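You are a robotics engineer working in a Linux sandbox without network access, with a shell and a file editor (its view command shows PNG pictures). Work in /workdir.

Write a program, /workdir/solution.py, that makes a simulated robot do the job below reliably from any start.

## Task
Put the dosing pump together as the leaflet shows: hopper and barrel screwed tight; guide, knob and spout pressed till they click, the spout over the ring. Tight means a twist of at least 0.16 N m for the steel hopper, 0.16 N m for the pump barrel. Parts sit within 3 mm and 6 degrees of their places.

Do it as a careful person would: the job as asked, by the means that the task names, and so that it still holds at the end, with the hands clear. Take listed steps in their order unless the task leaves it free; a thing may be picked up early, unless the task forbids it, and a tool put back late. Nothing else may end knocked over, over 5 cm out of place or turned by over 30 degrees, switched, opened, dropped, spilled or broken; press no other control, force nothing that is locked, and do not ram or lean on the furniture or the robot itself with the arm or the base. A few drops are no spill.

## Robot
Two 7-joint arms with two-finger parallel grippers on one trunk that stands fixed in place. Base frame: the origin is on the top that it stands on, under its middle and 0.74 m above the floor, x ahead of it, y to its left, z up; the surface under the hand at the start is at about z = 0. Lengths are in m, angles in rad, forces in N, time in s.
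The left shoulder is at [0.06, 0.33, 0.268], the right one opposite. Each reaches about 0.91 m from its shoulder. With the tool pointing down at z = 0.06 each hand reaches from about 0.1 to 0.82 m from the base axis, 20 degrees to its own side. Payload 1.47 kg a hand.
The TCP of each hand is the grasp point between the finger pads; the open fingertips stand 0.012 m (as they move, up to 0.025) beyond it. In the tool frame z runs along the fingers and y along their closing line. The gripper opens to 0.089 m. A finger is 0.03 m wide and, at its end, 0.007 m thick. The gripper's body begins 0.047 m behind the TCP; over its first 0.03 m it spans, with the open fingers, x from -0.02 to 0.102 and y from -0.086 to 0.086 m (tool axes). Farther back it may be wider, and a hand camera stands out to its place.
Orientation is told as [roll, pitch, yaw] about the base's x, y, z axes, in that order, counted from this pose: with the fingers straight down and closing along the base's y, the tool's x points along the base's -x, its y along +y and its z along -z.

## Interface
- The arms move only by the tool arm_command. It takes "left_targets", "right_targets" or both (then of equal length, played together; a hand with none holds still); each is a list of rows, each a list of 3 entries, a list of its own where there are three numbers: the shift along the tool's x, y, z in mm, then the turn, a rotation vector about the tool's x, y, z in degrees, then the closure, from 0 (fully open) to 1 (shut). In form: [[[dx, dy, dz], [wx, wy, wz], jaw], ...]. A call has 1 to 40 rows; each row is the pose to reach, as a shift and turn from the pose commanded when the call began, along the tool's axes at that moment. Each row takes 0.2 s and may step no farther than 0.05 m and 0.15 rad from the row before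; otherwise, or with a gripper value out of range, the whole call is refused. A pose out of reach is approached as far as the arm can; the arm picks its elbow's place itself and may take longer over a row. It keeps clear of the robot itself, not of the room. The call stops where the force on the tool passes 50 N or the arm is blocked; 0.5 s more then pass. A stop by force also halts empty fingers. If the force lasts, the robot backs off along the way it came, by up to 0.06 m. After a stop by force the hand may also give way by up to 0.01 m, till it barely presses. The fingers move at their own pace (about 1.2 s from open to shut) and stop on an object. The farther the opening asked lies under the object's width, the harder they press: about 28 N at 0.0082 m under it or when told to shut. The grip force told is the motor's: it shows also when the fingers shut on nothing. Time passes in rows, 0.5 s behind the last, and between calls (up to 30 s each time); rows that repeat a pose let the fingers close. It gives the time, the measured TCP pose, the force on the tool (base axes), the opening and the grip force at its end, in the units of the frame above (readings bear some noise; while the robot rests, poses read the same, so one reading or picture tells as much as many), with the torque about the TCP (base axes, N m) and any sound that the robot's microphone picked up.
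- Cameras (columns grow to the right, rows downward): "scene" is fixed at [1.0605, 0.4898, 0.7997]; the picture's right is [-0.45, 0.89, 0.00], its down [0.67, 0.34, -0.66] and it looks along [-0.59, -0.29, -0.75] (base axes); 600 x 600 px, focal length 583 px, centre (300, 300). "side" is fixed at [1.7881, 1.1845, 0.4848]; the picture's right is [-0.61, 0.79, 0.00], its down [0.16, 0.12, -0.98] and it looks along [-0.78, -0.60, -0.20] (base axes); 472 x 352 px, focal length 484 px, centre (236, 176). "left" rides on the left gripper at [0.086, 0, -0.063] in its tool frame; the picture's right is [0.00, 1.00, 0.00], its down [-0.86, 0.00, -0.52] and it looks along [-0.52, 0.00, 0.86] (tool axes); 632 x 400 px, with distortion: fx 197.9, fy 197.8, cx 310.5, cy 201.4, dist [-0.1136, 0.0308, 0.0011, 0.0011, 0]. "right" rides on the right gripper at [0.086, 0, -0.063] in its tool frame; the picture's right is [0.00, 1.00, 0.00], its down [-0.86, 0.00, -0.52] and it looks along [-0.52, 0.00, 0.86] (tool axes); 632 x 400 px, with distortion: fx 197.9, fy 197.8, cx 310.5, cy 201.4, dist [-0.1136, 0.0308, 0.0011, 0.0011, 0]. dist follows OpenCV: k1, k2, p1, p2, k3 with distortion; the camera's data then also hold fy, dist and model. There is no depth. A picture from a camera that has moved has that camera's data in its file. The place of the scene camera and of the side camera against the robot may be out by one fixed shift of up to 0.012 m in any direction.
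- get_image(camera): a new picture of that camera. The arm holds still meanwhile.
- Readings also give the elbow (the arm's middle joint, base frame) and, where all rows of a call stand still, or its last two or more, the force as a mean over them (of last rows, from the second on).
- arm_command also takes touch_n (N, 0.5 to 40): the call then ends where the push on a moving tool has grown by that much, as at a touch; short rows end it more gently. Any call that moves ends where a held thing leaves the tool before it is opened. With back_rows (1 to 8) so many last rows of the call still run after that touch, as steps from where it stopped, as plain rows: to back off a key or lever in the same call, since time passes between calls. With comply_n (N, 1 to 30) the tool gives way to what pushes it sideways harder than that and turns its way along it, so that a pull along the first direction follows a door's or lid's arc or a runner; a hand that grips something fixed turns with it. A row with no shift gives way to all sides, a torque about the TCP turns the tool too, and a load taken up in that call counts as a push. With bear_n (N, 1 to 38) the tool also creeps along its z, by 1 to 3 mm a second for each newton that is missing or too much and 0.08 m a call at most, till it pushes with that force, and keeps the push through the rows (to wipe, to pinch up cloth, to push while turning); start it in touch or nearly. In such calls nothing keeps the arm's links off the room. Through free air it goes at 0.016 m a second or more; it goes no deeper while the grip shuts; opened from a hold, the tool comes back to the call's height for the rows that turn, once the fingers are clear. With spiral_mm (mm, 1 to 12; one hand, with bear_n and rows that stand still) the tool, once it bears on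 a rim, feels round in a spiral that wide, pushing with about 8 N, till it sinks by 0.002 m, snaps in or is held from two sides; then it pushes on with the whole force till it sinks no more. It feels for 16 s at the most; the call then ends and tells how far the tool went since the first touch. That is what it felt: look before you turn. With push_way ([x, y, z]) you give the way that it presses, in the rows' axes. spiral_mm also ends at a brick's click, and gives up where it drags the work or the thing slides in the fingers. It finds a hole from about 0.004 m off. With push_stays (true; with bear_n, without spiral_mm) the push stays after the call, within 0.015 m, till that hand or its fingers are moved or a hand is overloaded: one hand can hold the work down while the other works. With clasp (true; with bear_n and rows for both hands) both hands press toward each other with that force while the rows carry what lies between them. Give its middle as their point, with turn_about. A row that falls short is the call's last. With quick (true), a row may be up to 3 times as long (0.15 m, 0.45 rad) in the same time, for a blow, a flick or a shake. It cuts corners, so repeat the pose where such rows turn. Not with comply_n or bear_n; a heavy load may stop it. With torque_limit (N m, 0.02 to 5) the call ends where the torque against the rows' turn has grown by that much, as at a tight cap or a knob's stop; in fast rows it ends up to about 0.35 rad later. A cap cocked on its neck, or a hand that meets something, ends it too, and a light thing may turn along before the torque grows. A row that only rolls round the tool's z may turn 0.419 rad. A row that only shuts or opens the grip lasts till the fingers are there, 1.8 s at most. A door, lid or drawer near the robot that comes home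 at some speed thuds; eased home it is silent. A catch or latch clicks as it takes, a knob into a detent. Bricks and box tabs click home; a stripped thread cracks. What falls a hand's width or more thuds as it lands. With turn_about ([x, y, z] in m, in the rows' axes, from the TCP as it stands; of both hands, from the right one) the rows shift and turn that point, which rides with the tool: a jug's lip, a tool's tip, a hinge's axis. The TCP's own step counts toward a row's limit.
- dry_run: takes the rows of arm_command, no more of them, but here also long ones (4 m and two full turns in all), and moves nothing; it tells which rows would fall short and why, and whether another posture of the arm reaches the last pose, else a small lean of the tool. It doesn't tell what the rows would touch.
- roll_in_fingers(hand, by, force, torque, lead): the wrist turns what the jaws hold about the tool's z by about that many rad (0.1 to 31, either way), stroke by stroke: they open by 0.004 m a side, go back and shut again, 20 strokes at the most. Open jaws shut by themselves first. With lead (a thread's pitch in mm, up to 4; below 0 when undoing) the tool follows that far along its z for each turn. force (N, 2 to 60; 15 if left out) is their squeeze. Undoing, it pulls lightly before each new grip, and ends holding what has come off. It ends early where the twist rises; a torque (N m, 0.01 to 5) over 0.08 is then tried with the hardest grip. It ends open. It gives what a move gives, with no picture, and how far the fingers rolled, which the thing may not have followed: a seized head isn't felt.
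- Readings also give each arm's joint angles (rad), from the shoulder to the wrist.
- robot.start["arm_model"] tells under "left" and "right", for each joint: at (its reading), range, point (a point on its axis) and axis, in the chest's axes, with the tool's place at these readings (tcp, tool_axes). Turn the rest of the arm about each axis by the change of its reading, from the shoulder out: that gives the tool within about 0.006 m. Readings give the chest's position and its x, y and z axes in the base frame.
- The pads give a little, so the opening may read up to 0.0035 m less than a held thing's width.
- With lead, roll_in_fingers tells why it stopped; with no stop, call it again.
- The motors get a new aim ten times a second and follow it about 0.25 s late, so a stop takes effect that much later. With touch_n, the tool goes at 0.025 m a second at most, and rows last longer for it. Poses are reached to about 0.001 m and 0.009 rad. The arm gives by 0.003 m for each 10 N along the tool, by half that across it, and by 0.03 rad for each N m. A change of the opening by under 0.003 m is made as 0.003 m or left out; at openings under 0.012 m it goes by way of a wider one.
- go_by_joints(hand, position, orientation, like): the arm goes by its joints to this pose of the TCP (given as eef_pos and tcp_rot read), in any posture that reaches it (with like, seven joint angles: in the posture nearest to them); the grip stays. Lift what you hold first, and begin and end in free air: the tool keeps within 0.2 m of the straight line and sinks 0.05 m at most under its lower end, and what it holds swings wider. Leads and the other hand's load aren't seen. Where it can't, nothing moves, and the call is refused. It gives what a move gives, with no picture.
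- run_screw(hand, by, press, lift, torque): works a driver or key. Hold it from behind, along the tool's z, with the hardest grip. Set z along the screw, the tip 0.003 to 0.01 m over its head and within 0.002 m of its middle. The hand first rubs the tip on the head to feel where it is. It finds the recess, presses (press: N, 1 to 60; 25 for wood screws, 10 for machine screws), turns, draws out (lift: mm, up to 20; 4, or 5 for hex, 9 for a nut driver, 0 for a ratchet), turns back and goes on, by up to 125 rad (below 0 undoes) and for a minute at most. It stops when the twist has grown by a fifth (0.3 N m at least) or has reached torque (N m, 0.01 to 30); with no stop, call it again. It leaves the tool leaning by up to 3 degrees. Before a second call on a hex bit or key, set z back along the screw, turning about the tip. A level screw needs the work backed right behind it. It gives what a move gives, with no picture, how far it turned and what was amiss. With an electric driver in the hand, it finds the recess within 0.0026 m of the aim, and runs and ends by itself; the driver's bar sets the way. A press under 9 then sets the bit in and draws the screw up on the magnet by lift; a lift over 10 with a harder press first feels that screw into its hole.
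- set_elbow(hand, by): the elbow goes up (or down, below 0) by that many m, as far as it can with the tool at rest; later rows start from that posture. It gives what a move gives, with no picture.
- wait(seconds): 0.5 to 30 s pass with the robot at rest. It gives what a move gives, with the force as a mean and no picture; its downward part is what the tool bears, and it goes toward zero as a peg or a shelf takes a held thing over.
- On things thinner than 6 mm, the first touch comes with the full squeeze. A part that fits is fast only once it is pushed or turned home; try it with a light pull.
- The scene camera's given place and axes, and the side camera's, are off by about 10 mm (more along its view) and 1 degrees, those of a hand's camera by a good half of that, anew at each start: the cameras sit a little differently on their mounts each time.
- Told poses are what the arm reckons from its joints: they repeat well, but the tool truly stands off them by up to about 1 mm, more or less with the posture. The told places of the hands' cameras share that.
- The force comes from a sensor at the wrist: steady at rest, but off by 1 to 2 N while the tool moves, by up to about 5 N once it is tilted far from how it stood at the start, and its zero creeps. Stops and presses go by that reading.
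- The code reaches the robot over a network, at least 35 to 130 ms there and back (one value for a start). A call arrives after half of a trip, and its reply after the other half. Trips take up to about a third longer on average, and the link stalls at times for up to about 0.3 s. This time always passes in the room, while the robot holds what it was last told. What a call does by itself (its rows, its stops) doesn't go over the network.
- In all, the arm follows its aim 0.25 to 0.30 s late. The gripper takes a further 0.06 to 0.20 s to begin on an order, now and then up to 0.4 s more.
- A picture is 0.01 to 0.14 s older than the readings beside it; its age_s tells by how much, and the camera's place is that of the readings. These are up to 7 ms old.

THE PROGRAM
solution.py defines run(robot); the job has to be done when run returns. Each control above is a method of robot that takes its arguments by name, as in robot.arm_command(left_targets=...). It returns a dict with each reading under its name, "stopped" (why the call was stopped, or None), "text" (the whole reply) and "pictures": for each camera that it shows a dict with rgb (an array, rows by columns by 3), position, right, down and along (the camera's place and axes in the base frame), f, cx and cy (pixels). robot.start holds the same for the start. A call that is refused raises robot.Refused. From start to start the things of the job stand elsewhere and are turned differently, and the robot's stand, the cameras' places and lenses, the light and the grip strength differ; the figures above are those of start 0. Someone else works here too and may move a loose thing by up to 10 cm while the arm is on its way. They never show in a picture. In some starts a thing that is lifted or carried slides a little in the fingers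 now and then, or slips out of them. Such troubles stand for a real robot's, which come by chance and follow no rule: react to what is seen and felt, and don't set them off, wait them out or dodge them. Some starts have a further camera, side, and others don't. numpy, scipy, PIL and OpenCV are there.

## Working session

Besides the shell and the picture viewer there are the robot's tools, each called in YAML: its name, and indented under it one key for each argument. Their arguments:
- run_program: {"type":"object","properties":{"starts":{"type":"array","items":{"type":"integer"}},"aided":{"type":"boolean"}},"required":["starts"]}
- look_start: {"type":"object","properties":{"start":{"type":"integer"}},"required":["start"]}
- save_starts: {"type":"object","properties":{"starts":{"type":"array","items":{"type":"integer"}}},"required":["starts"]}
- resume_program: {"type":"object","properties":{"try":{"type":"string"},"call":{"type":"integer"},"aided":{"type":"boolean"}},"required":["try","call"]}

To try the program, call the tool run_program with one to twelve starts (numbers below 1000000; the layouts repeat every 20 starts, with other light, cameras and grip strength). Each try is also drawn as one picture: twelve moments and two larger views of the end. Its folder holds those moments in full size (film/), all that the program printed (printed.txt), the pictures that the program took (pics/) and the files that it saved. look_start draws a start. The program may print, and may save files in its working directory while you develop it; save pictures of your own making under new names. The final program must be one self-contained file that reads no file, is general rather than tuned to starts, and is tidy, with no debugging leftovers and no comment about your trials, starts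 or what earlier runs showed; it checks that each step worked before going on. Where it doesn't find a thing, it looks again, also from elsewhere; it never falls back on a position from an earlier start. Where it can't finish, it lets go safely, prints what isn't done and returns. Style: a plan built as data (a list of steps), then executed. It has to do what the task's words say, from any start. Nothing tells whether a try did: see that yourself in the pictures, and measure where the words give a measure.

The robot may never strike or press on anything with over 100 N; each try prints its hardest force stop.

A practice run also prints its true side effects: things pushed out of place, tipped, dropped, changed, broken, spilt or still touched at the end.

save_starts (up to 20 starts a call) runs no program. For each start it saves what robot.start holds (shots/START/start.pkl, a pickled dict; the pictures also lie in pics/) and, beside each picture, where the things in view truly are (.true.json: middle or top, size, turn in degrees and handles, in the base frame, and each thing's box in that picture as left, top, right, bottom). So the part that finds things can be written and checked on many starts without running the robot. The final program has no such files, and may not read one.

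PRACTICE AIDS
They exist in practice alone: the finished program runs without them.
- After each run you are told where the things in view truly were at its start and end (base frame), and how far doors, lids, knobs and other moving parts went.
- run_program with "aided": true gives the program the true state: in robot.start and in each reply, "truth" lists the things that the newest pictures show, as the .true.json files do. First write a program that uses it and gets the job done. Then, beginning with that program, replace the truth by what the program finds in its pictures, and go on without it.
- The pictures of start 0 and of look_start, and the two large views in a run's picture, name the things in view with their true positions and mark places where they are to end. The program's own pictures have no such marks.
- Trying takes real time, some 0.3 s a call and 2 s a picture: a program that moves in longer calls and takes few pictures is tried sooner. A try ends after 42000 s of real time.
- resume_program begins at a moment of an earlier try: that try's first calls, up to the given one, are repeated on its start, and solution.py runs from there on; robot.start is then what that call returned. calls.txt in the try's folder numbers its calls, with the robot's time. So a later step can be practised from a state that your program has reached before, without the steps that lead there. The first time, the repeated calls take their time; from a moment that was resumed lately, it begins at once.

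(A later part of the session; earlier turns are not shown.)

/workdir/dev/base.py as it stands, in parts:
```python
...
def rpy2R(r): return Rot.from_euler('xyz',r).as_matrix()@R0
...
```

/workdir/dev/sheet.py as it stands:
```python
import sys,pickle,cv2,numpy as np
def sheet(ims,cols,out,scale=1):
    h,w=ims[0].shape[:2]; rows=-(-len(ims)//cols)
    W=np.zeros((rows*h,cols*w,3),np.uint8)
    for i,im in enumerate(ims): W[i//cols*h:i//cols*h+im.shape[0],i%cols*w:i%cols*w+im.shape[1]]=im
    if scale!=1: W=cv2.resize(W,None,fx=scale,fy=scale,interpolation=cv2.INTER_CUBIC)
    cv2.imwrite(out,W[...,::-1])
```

View /workdir/view/leaf.png

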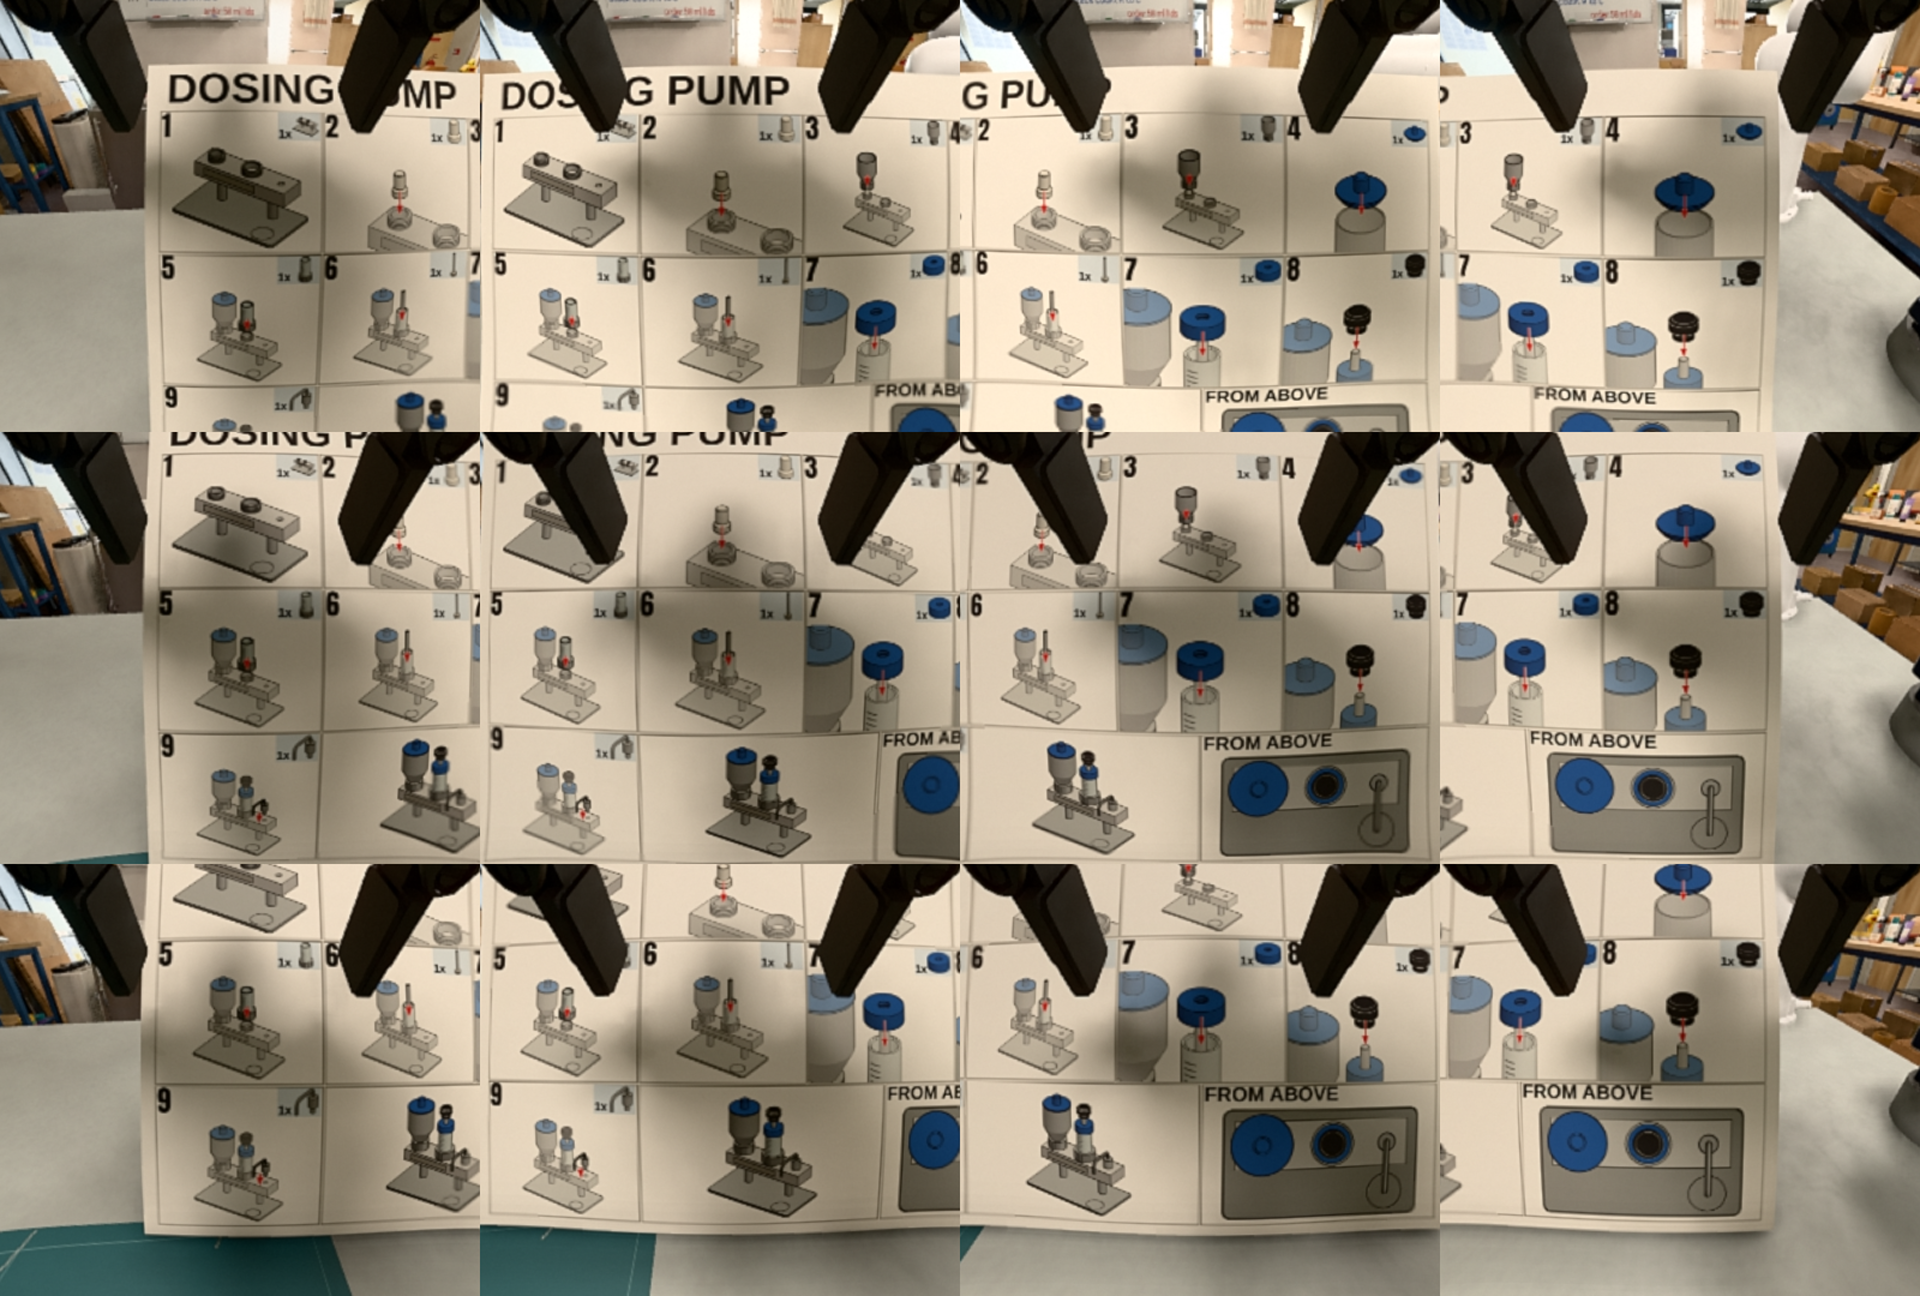

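```bash
cd /workdir
python3 - <<'E'
import sys; sys.path.insert(0,'dev')
from sheet import *
S=pickle.load(open('runs/003_start2/shots.pkl','rb'))
for i,s in enumerate(S): print(i,s['tag'],s['p'])
ims=[S[i]['pic']['rgb'][::-1,::-1] for i in (12,13,18,19,20,21)]
sheet(ims,2,'view/a.png',1.5)
ims=[S[i]['pic']['rgb'][::-1,::-1] for i in (22,23,24,26,27,31)]
sheet(ims,2,'view/b.png',1.5)
E
```

```text
0 leaf-0.15_0.23 [ 0.2657 -0.0345  0.261 ]
1 leaf-0.05_0.23 [ 0.3661 -0.0442  0.2597]
2 leaf0.05_0.23 [ 0.4649 -0.0549  0.2598]
3 leaf0.15_0.23 [ 0.5644 -0.0651  0.2593]
4 leaf0.15_0.17 [ 0.567  -0.0363  0.2068]
5 leaf0.05_0.17 [ 0.4683 -0.027   0.2065]
6 leaf-0.05_0.17 [ 0.3672 -0.016   0.2073]
7 leaf-0.15_0.17 [ 0.2698 -0.0055  0.207 ]
8 leaf-0.15_0.12 [0.2709 0.0179 0.1625]
9 leaf-0.05_0.12 [0.3696 0.0066 0.1615]
10 leaf0.05_0.12 [ 0.471  -0.0031  0.1629]
11 leaf0.15_0.12 [ 0.5689 -0.0146  0.1628]
12 pump barrel [0.2448 0.1707 0.1303]
13 pump barrel [0.2451 0.1704 0.1301]
14 pump barrel [0.2452 0.1699 0.1998]
15 filling spout [0.2467 0.2169 0.2001]
16 filling spout [0.2467 0.2169 0.2   ]
17 filling spout [0.2478 0.24   0.1987]
18 rod guide [0.3264 0.2349 0.1298]
19 rod guide [0.3266 0.2356 0.1303]
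20 rod guide [0.3267 0.235  0.1298]
21 dosing pump base [0.5064 0.285  0.1306]
22 dosing pump base [0.506  0.2851 0.1995]
23 dosing pump base [0.5053 0.2861 0.1304]
24 inlet valve [0.7124 0.2922 0.0696]
25 inlet valve [0.7125 0.2925 0.2   ]
26 inlet valve [0.7129 0.2917 0.0707]
27 hopper lid [0.7756 0.2814 0.1243]
28 hopper lid [0.7757 0.2832 0.1389]
29 hopper lid [0.7813 0.2812 0.1131]
30 steel hopper [0.7778 0.2648 0.1391]
31 steel hopper [0.7755 0.2468 0.1594]
32 steel hopper [0.7736 0.2343 0.1694]
```

View /workdir/view/a.png

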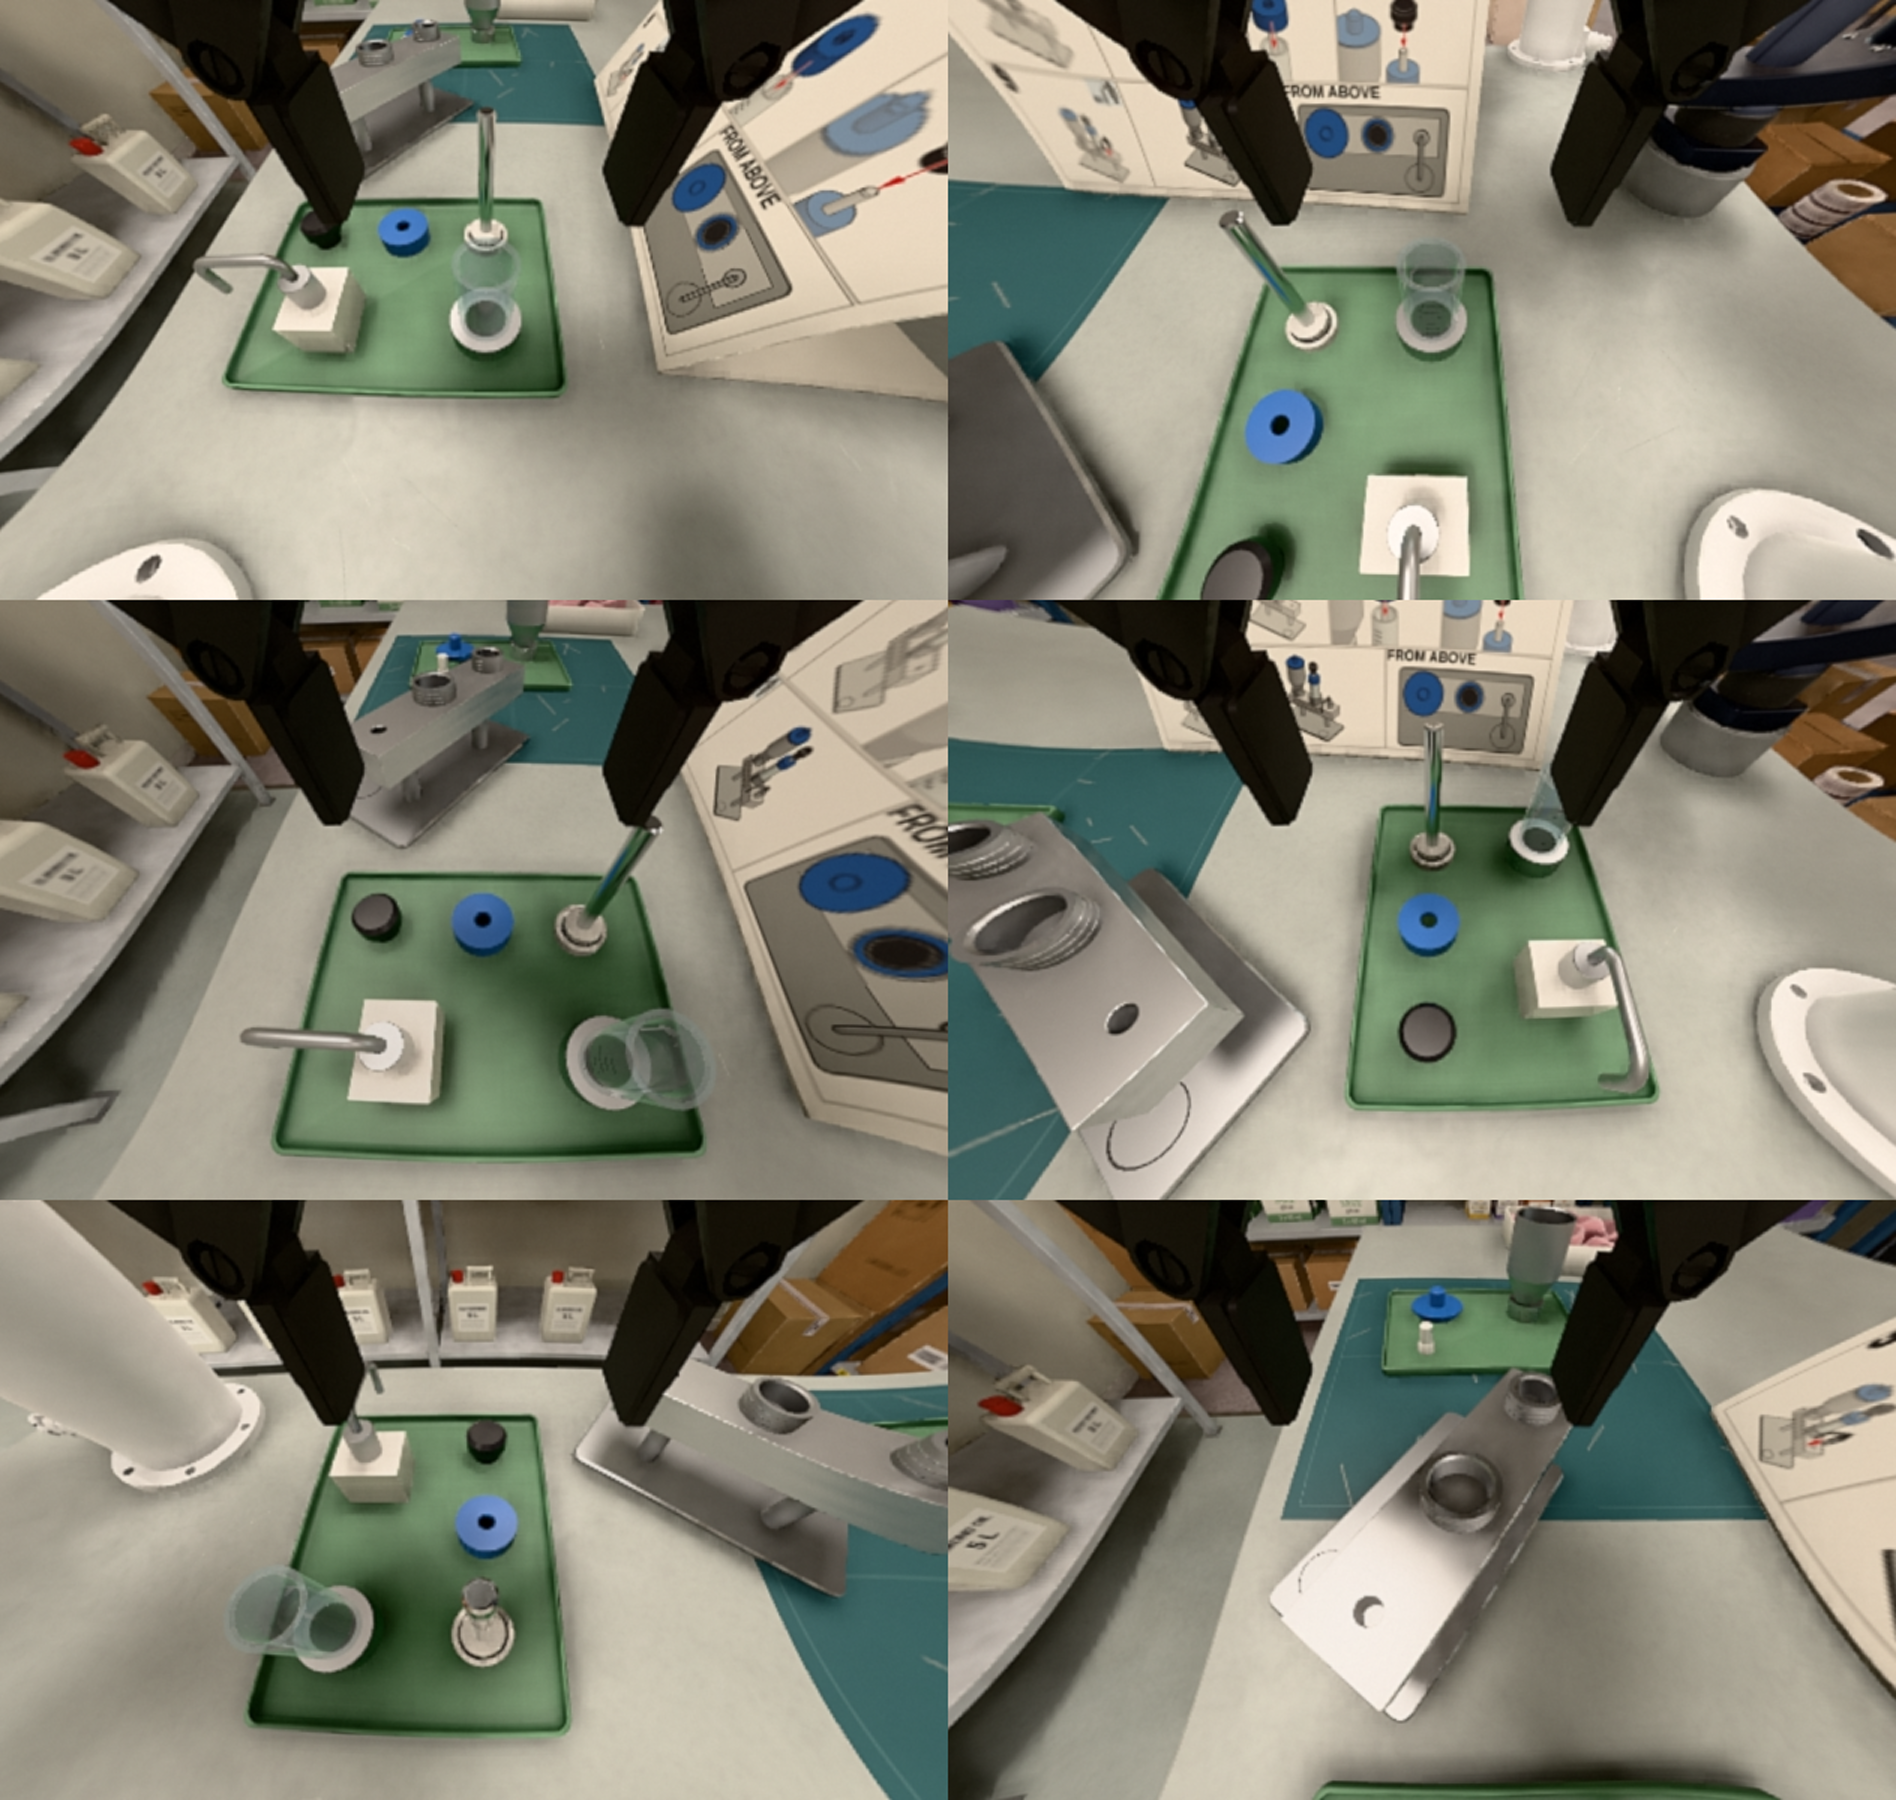

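View /workdir/view/b.png

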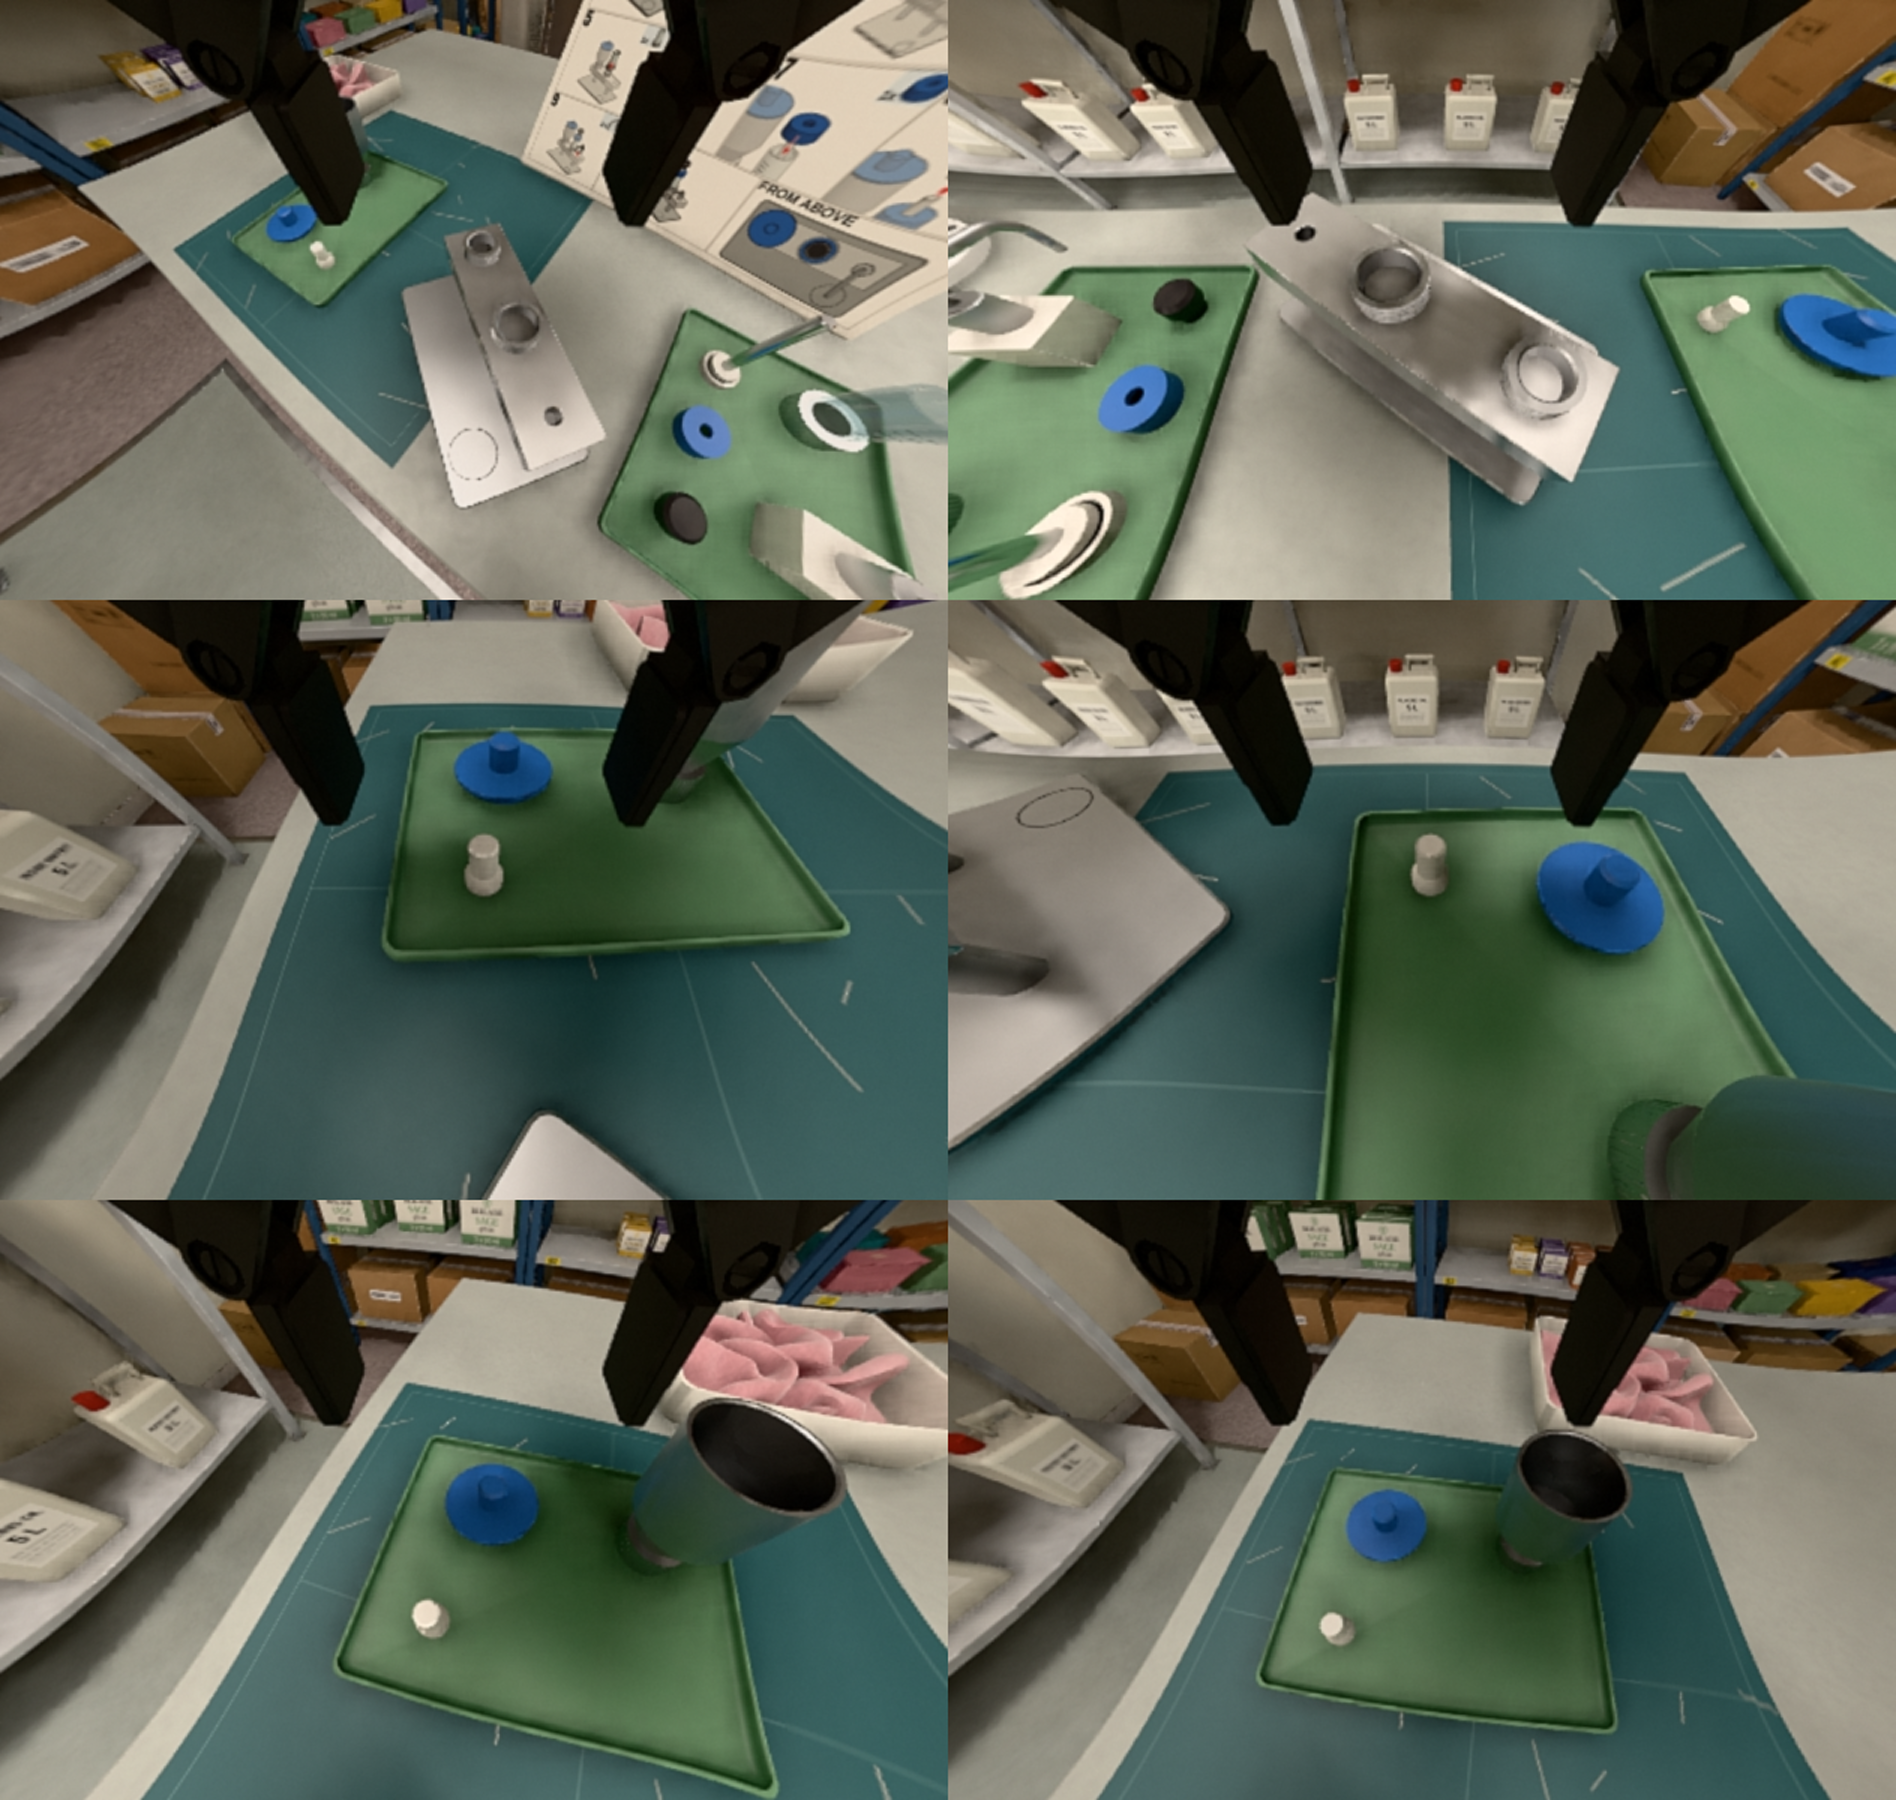

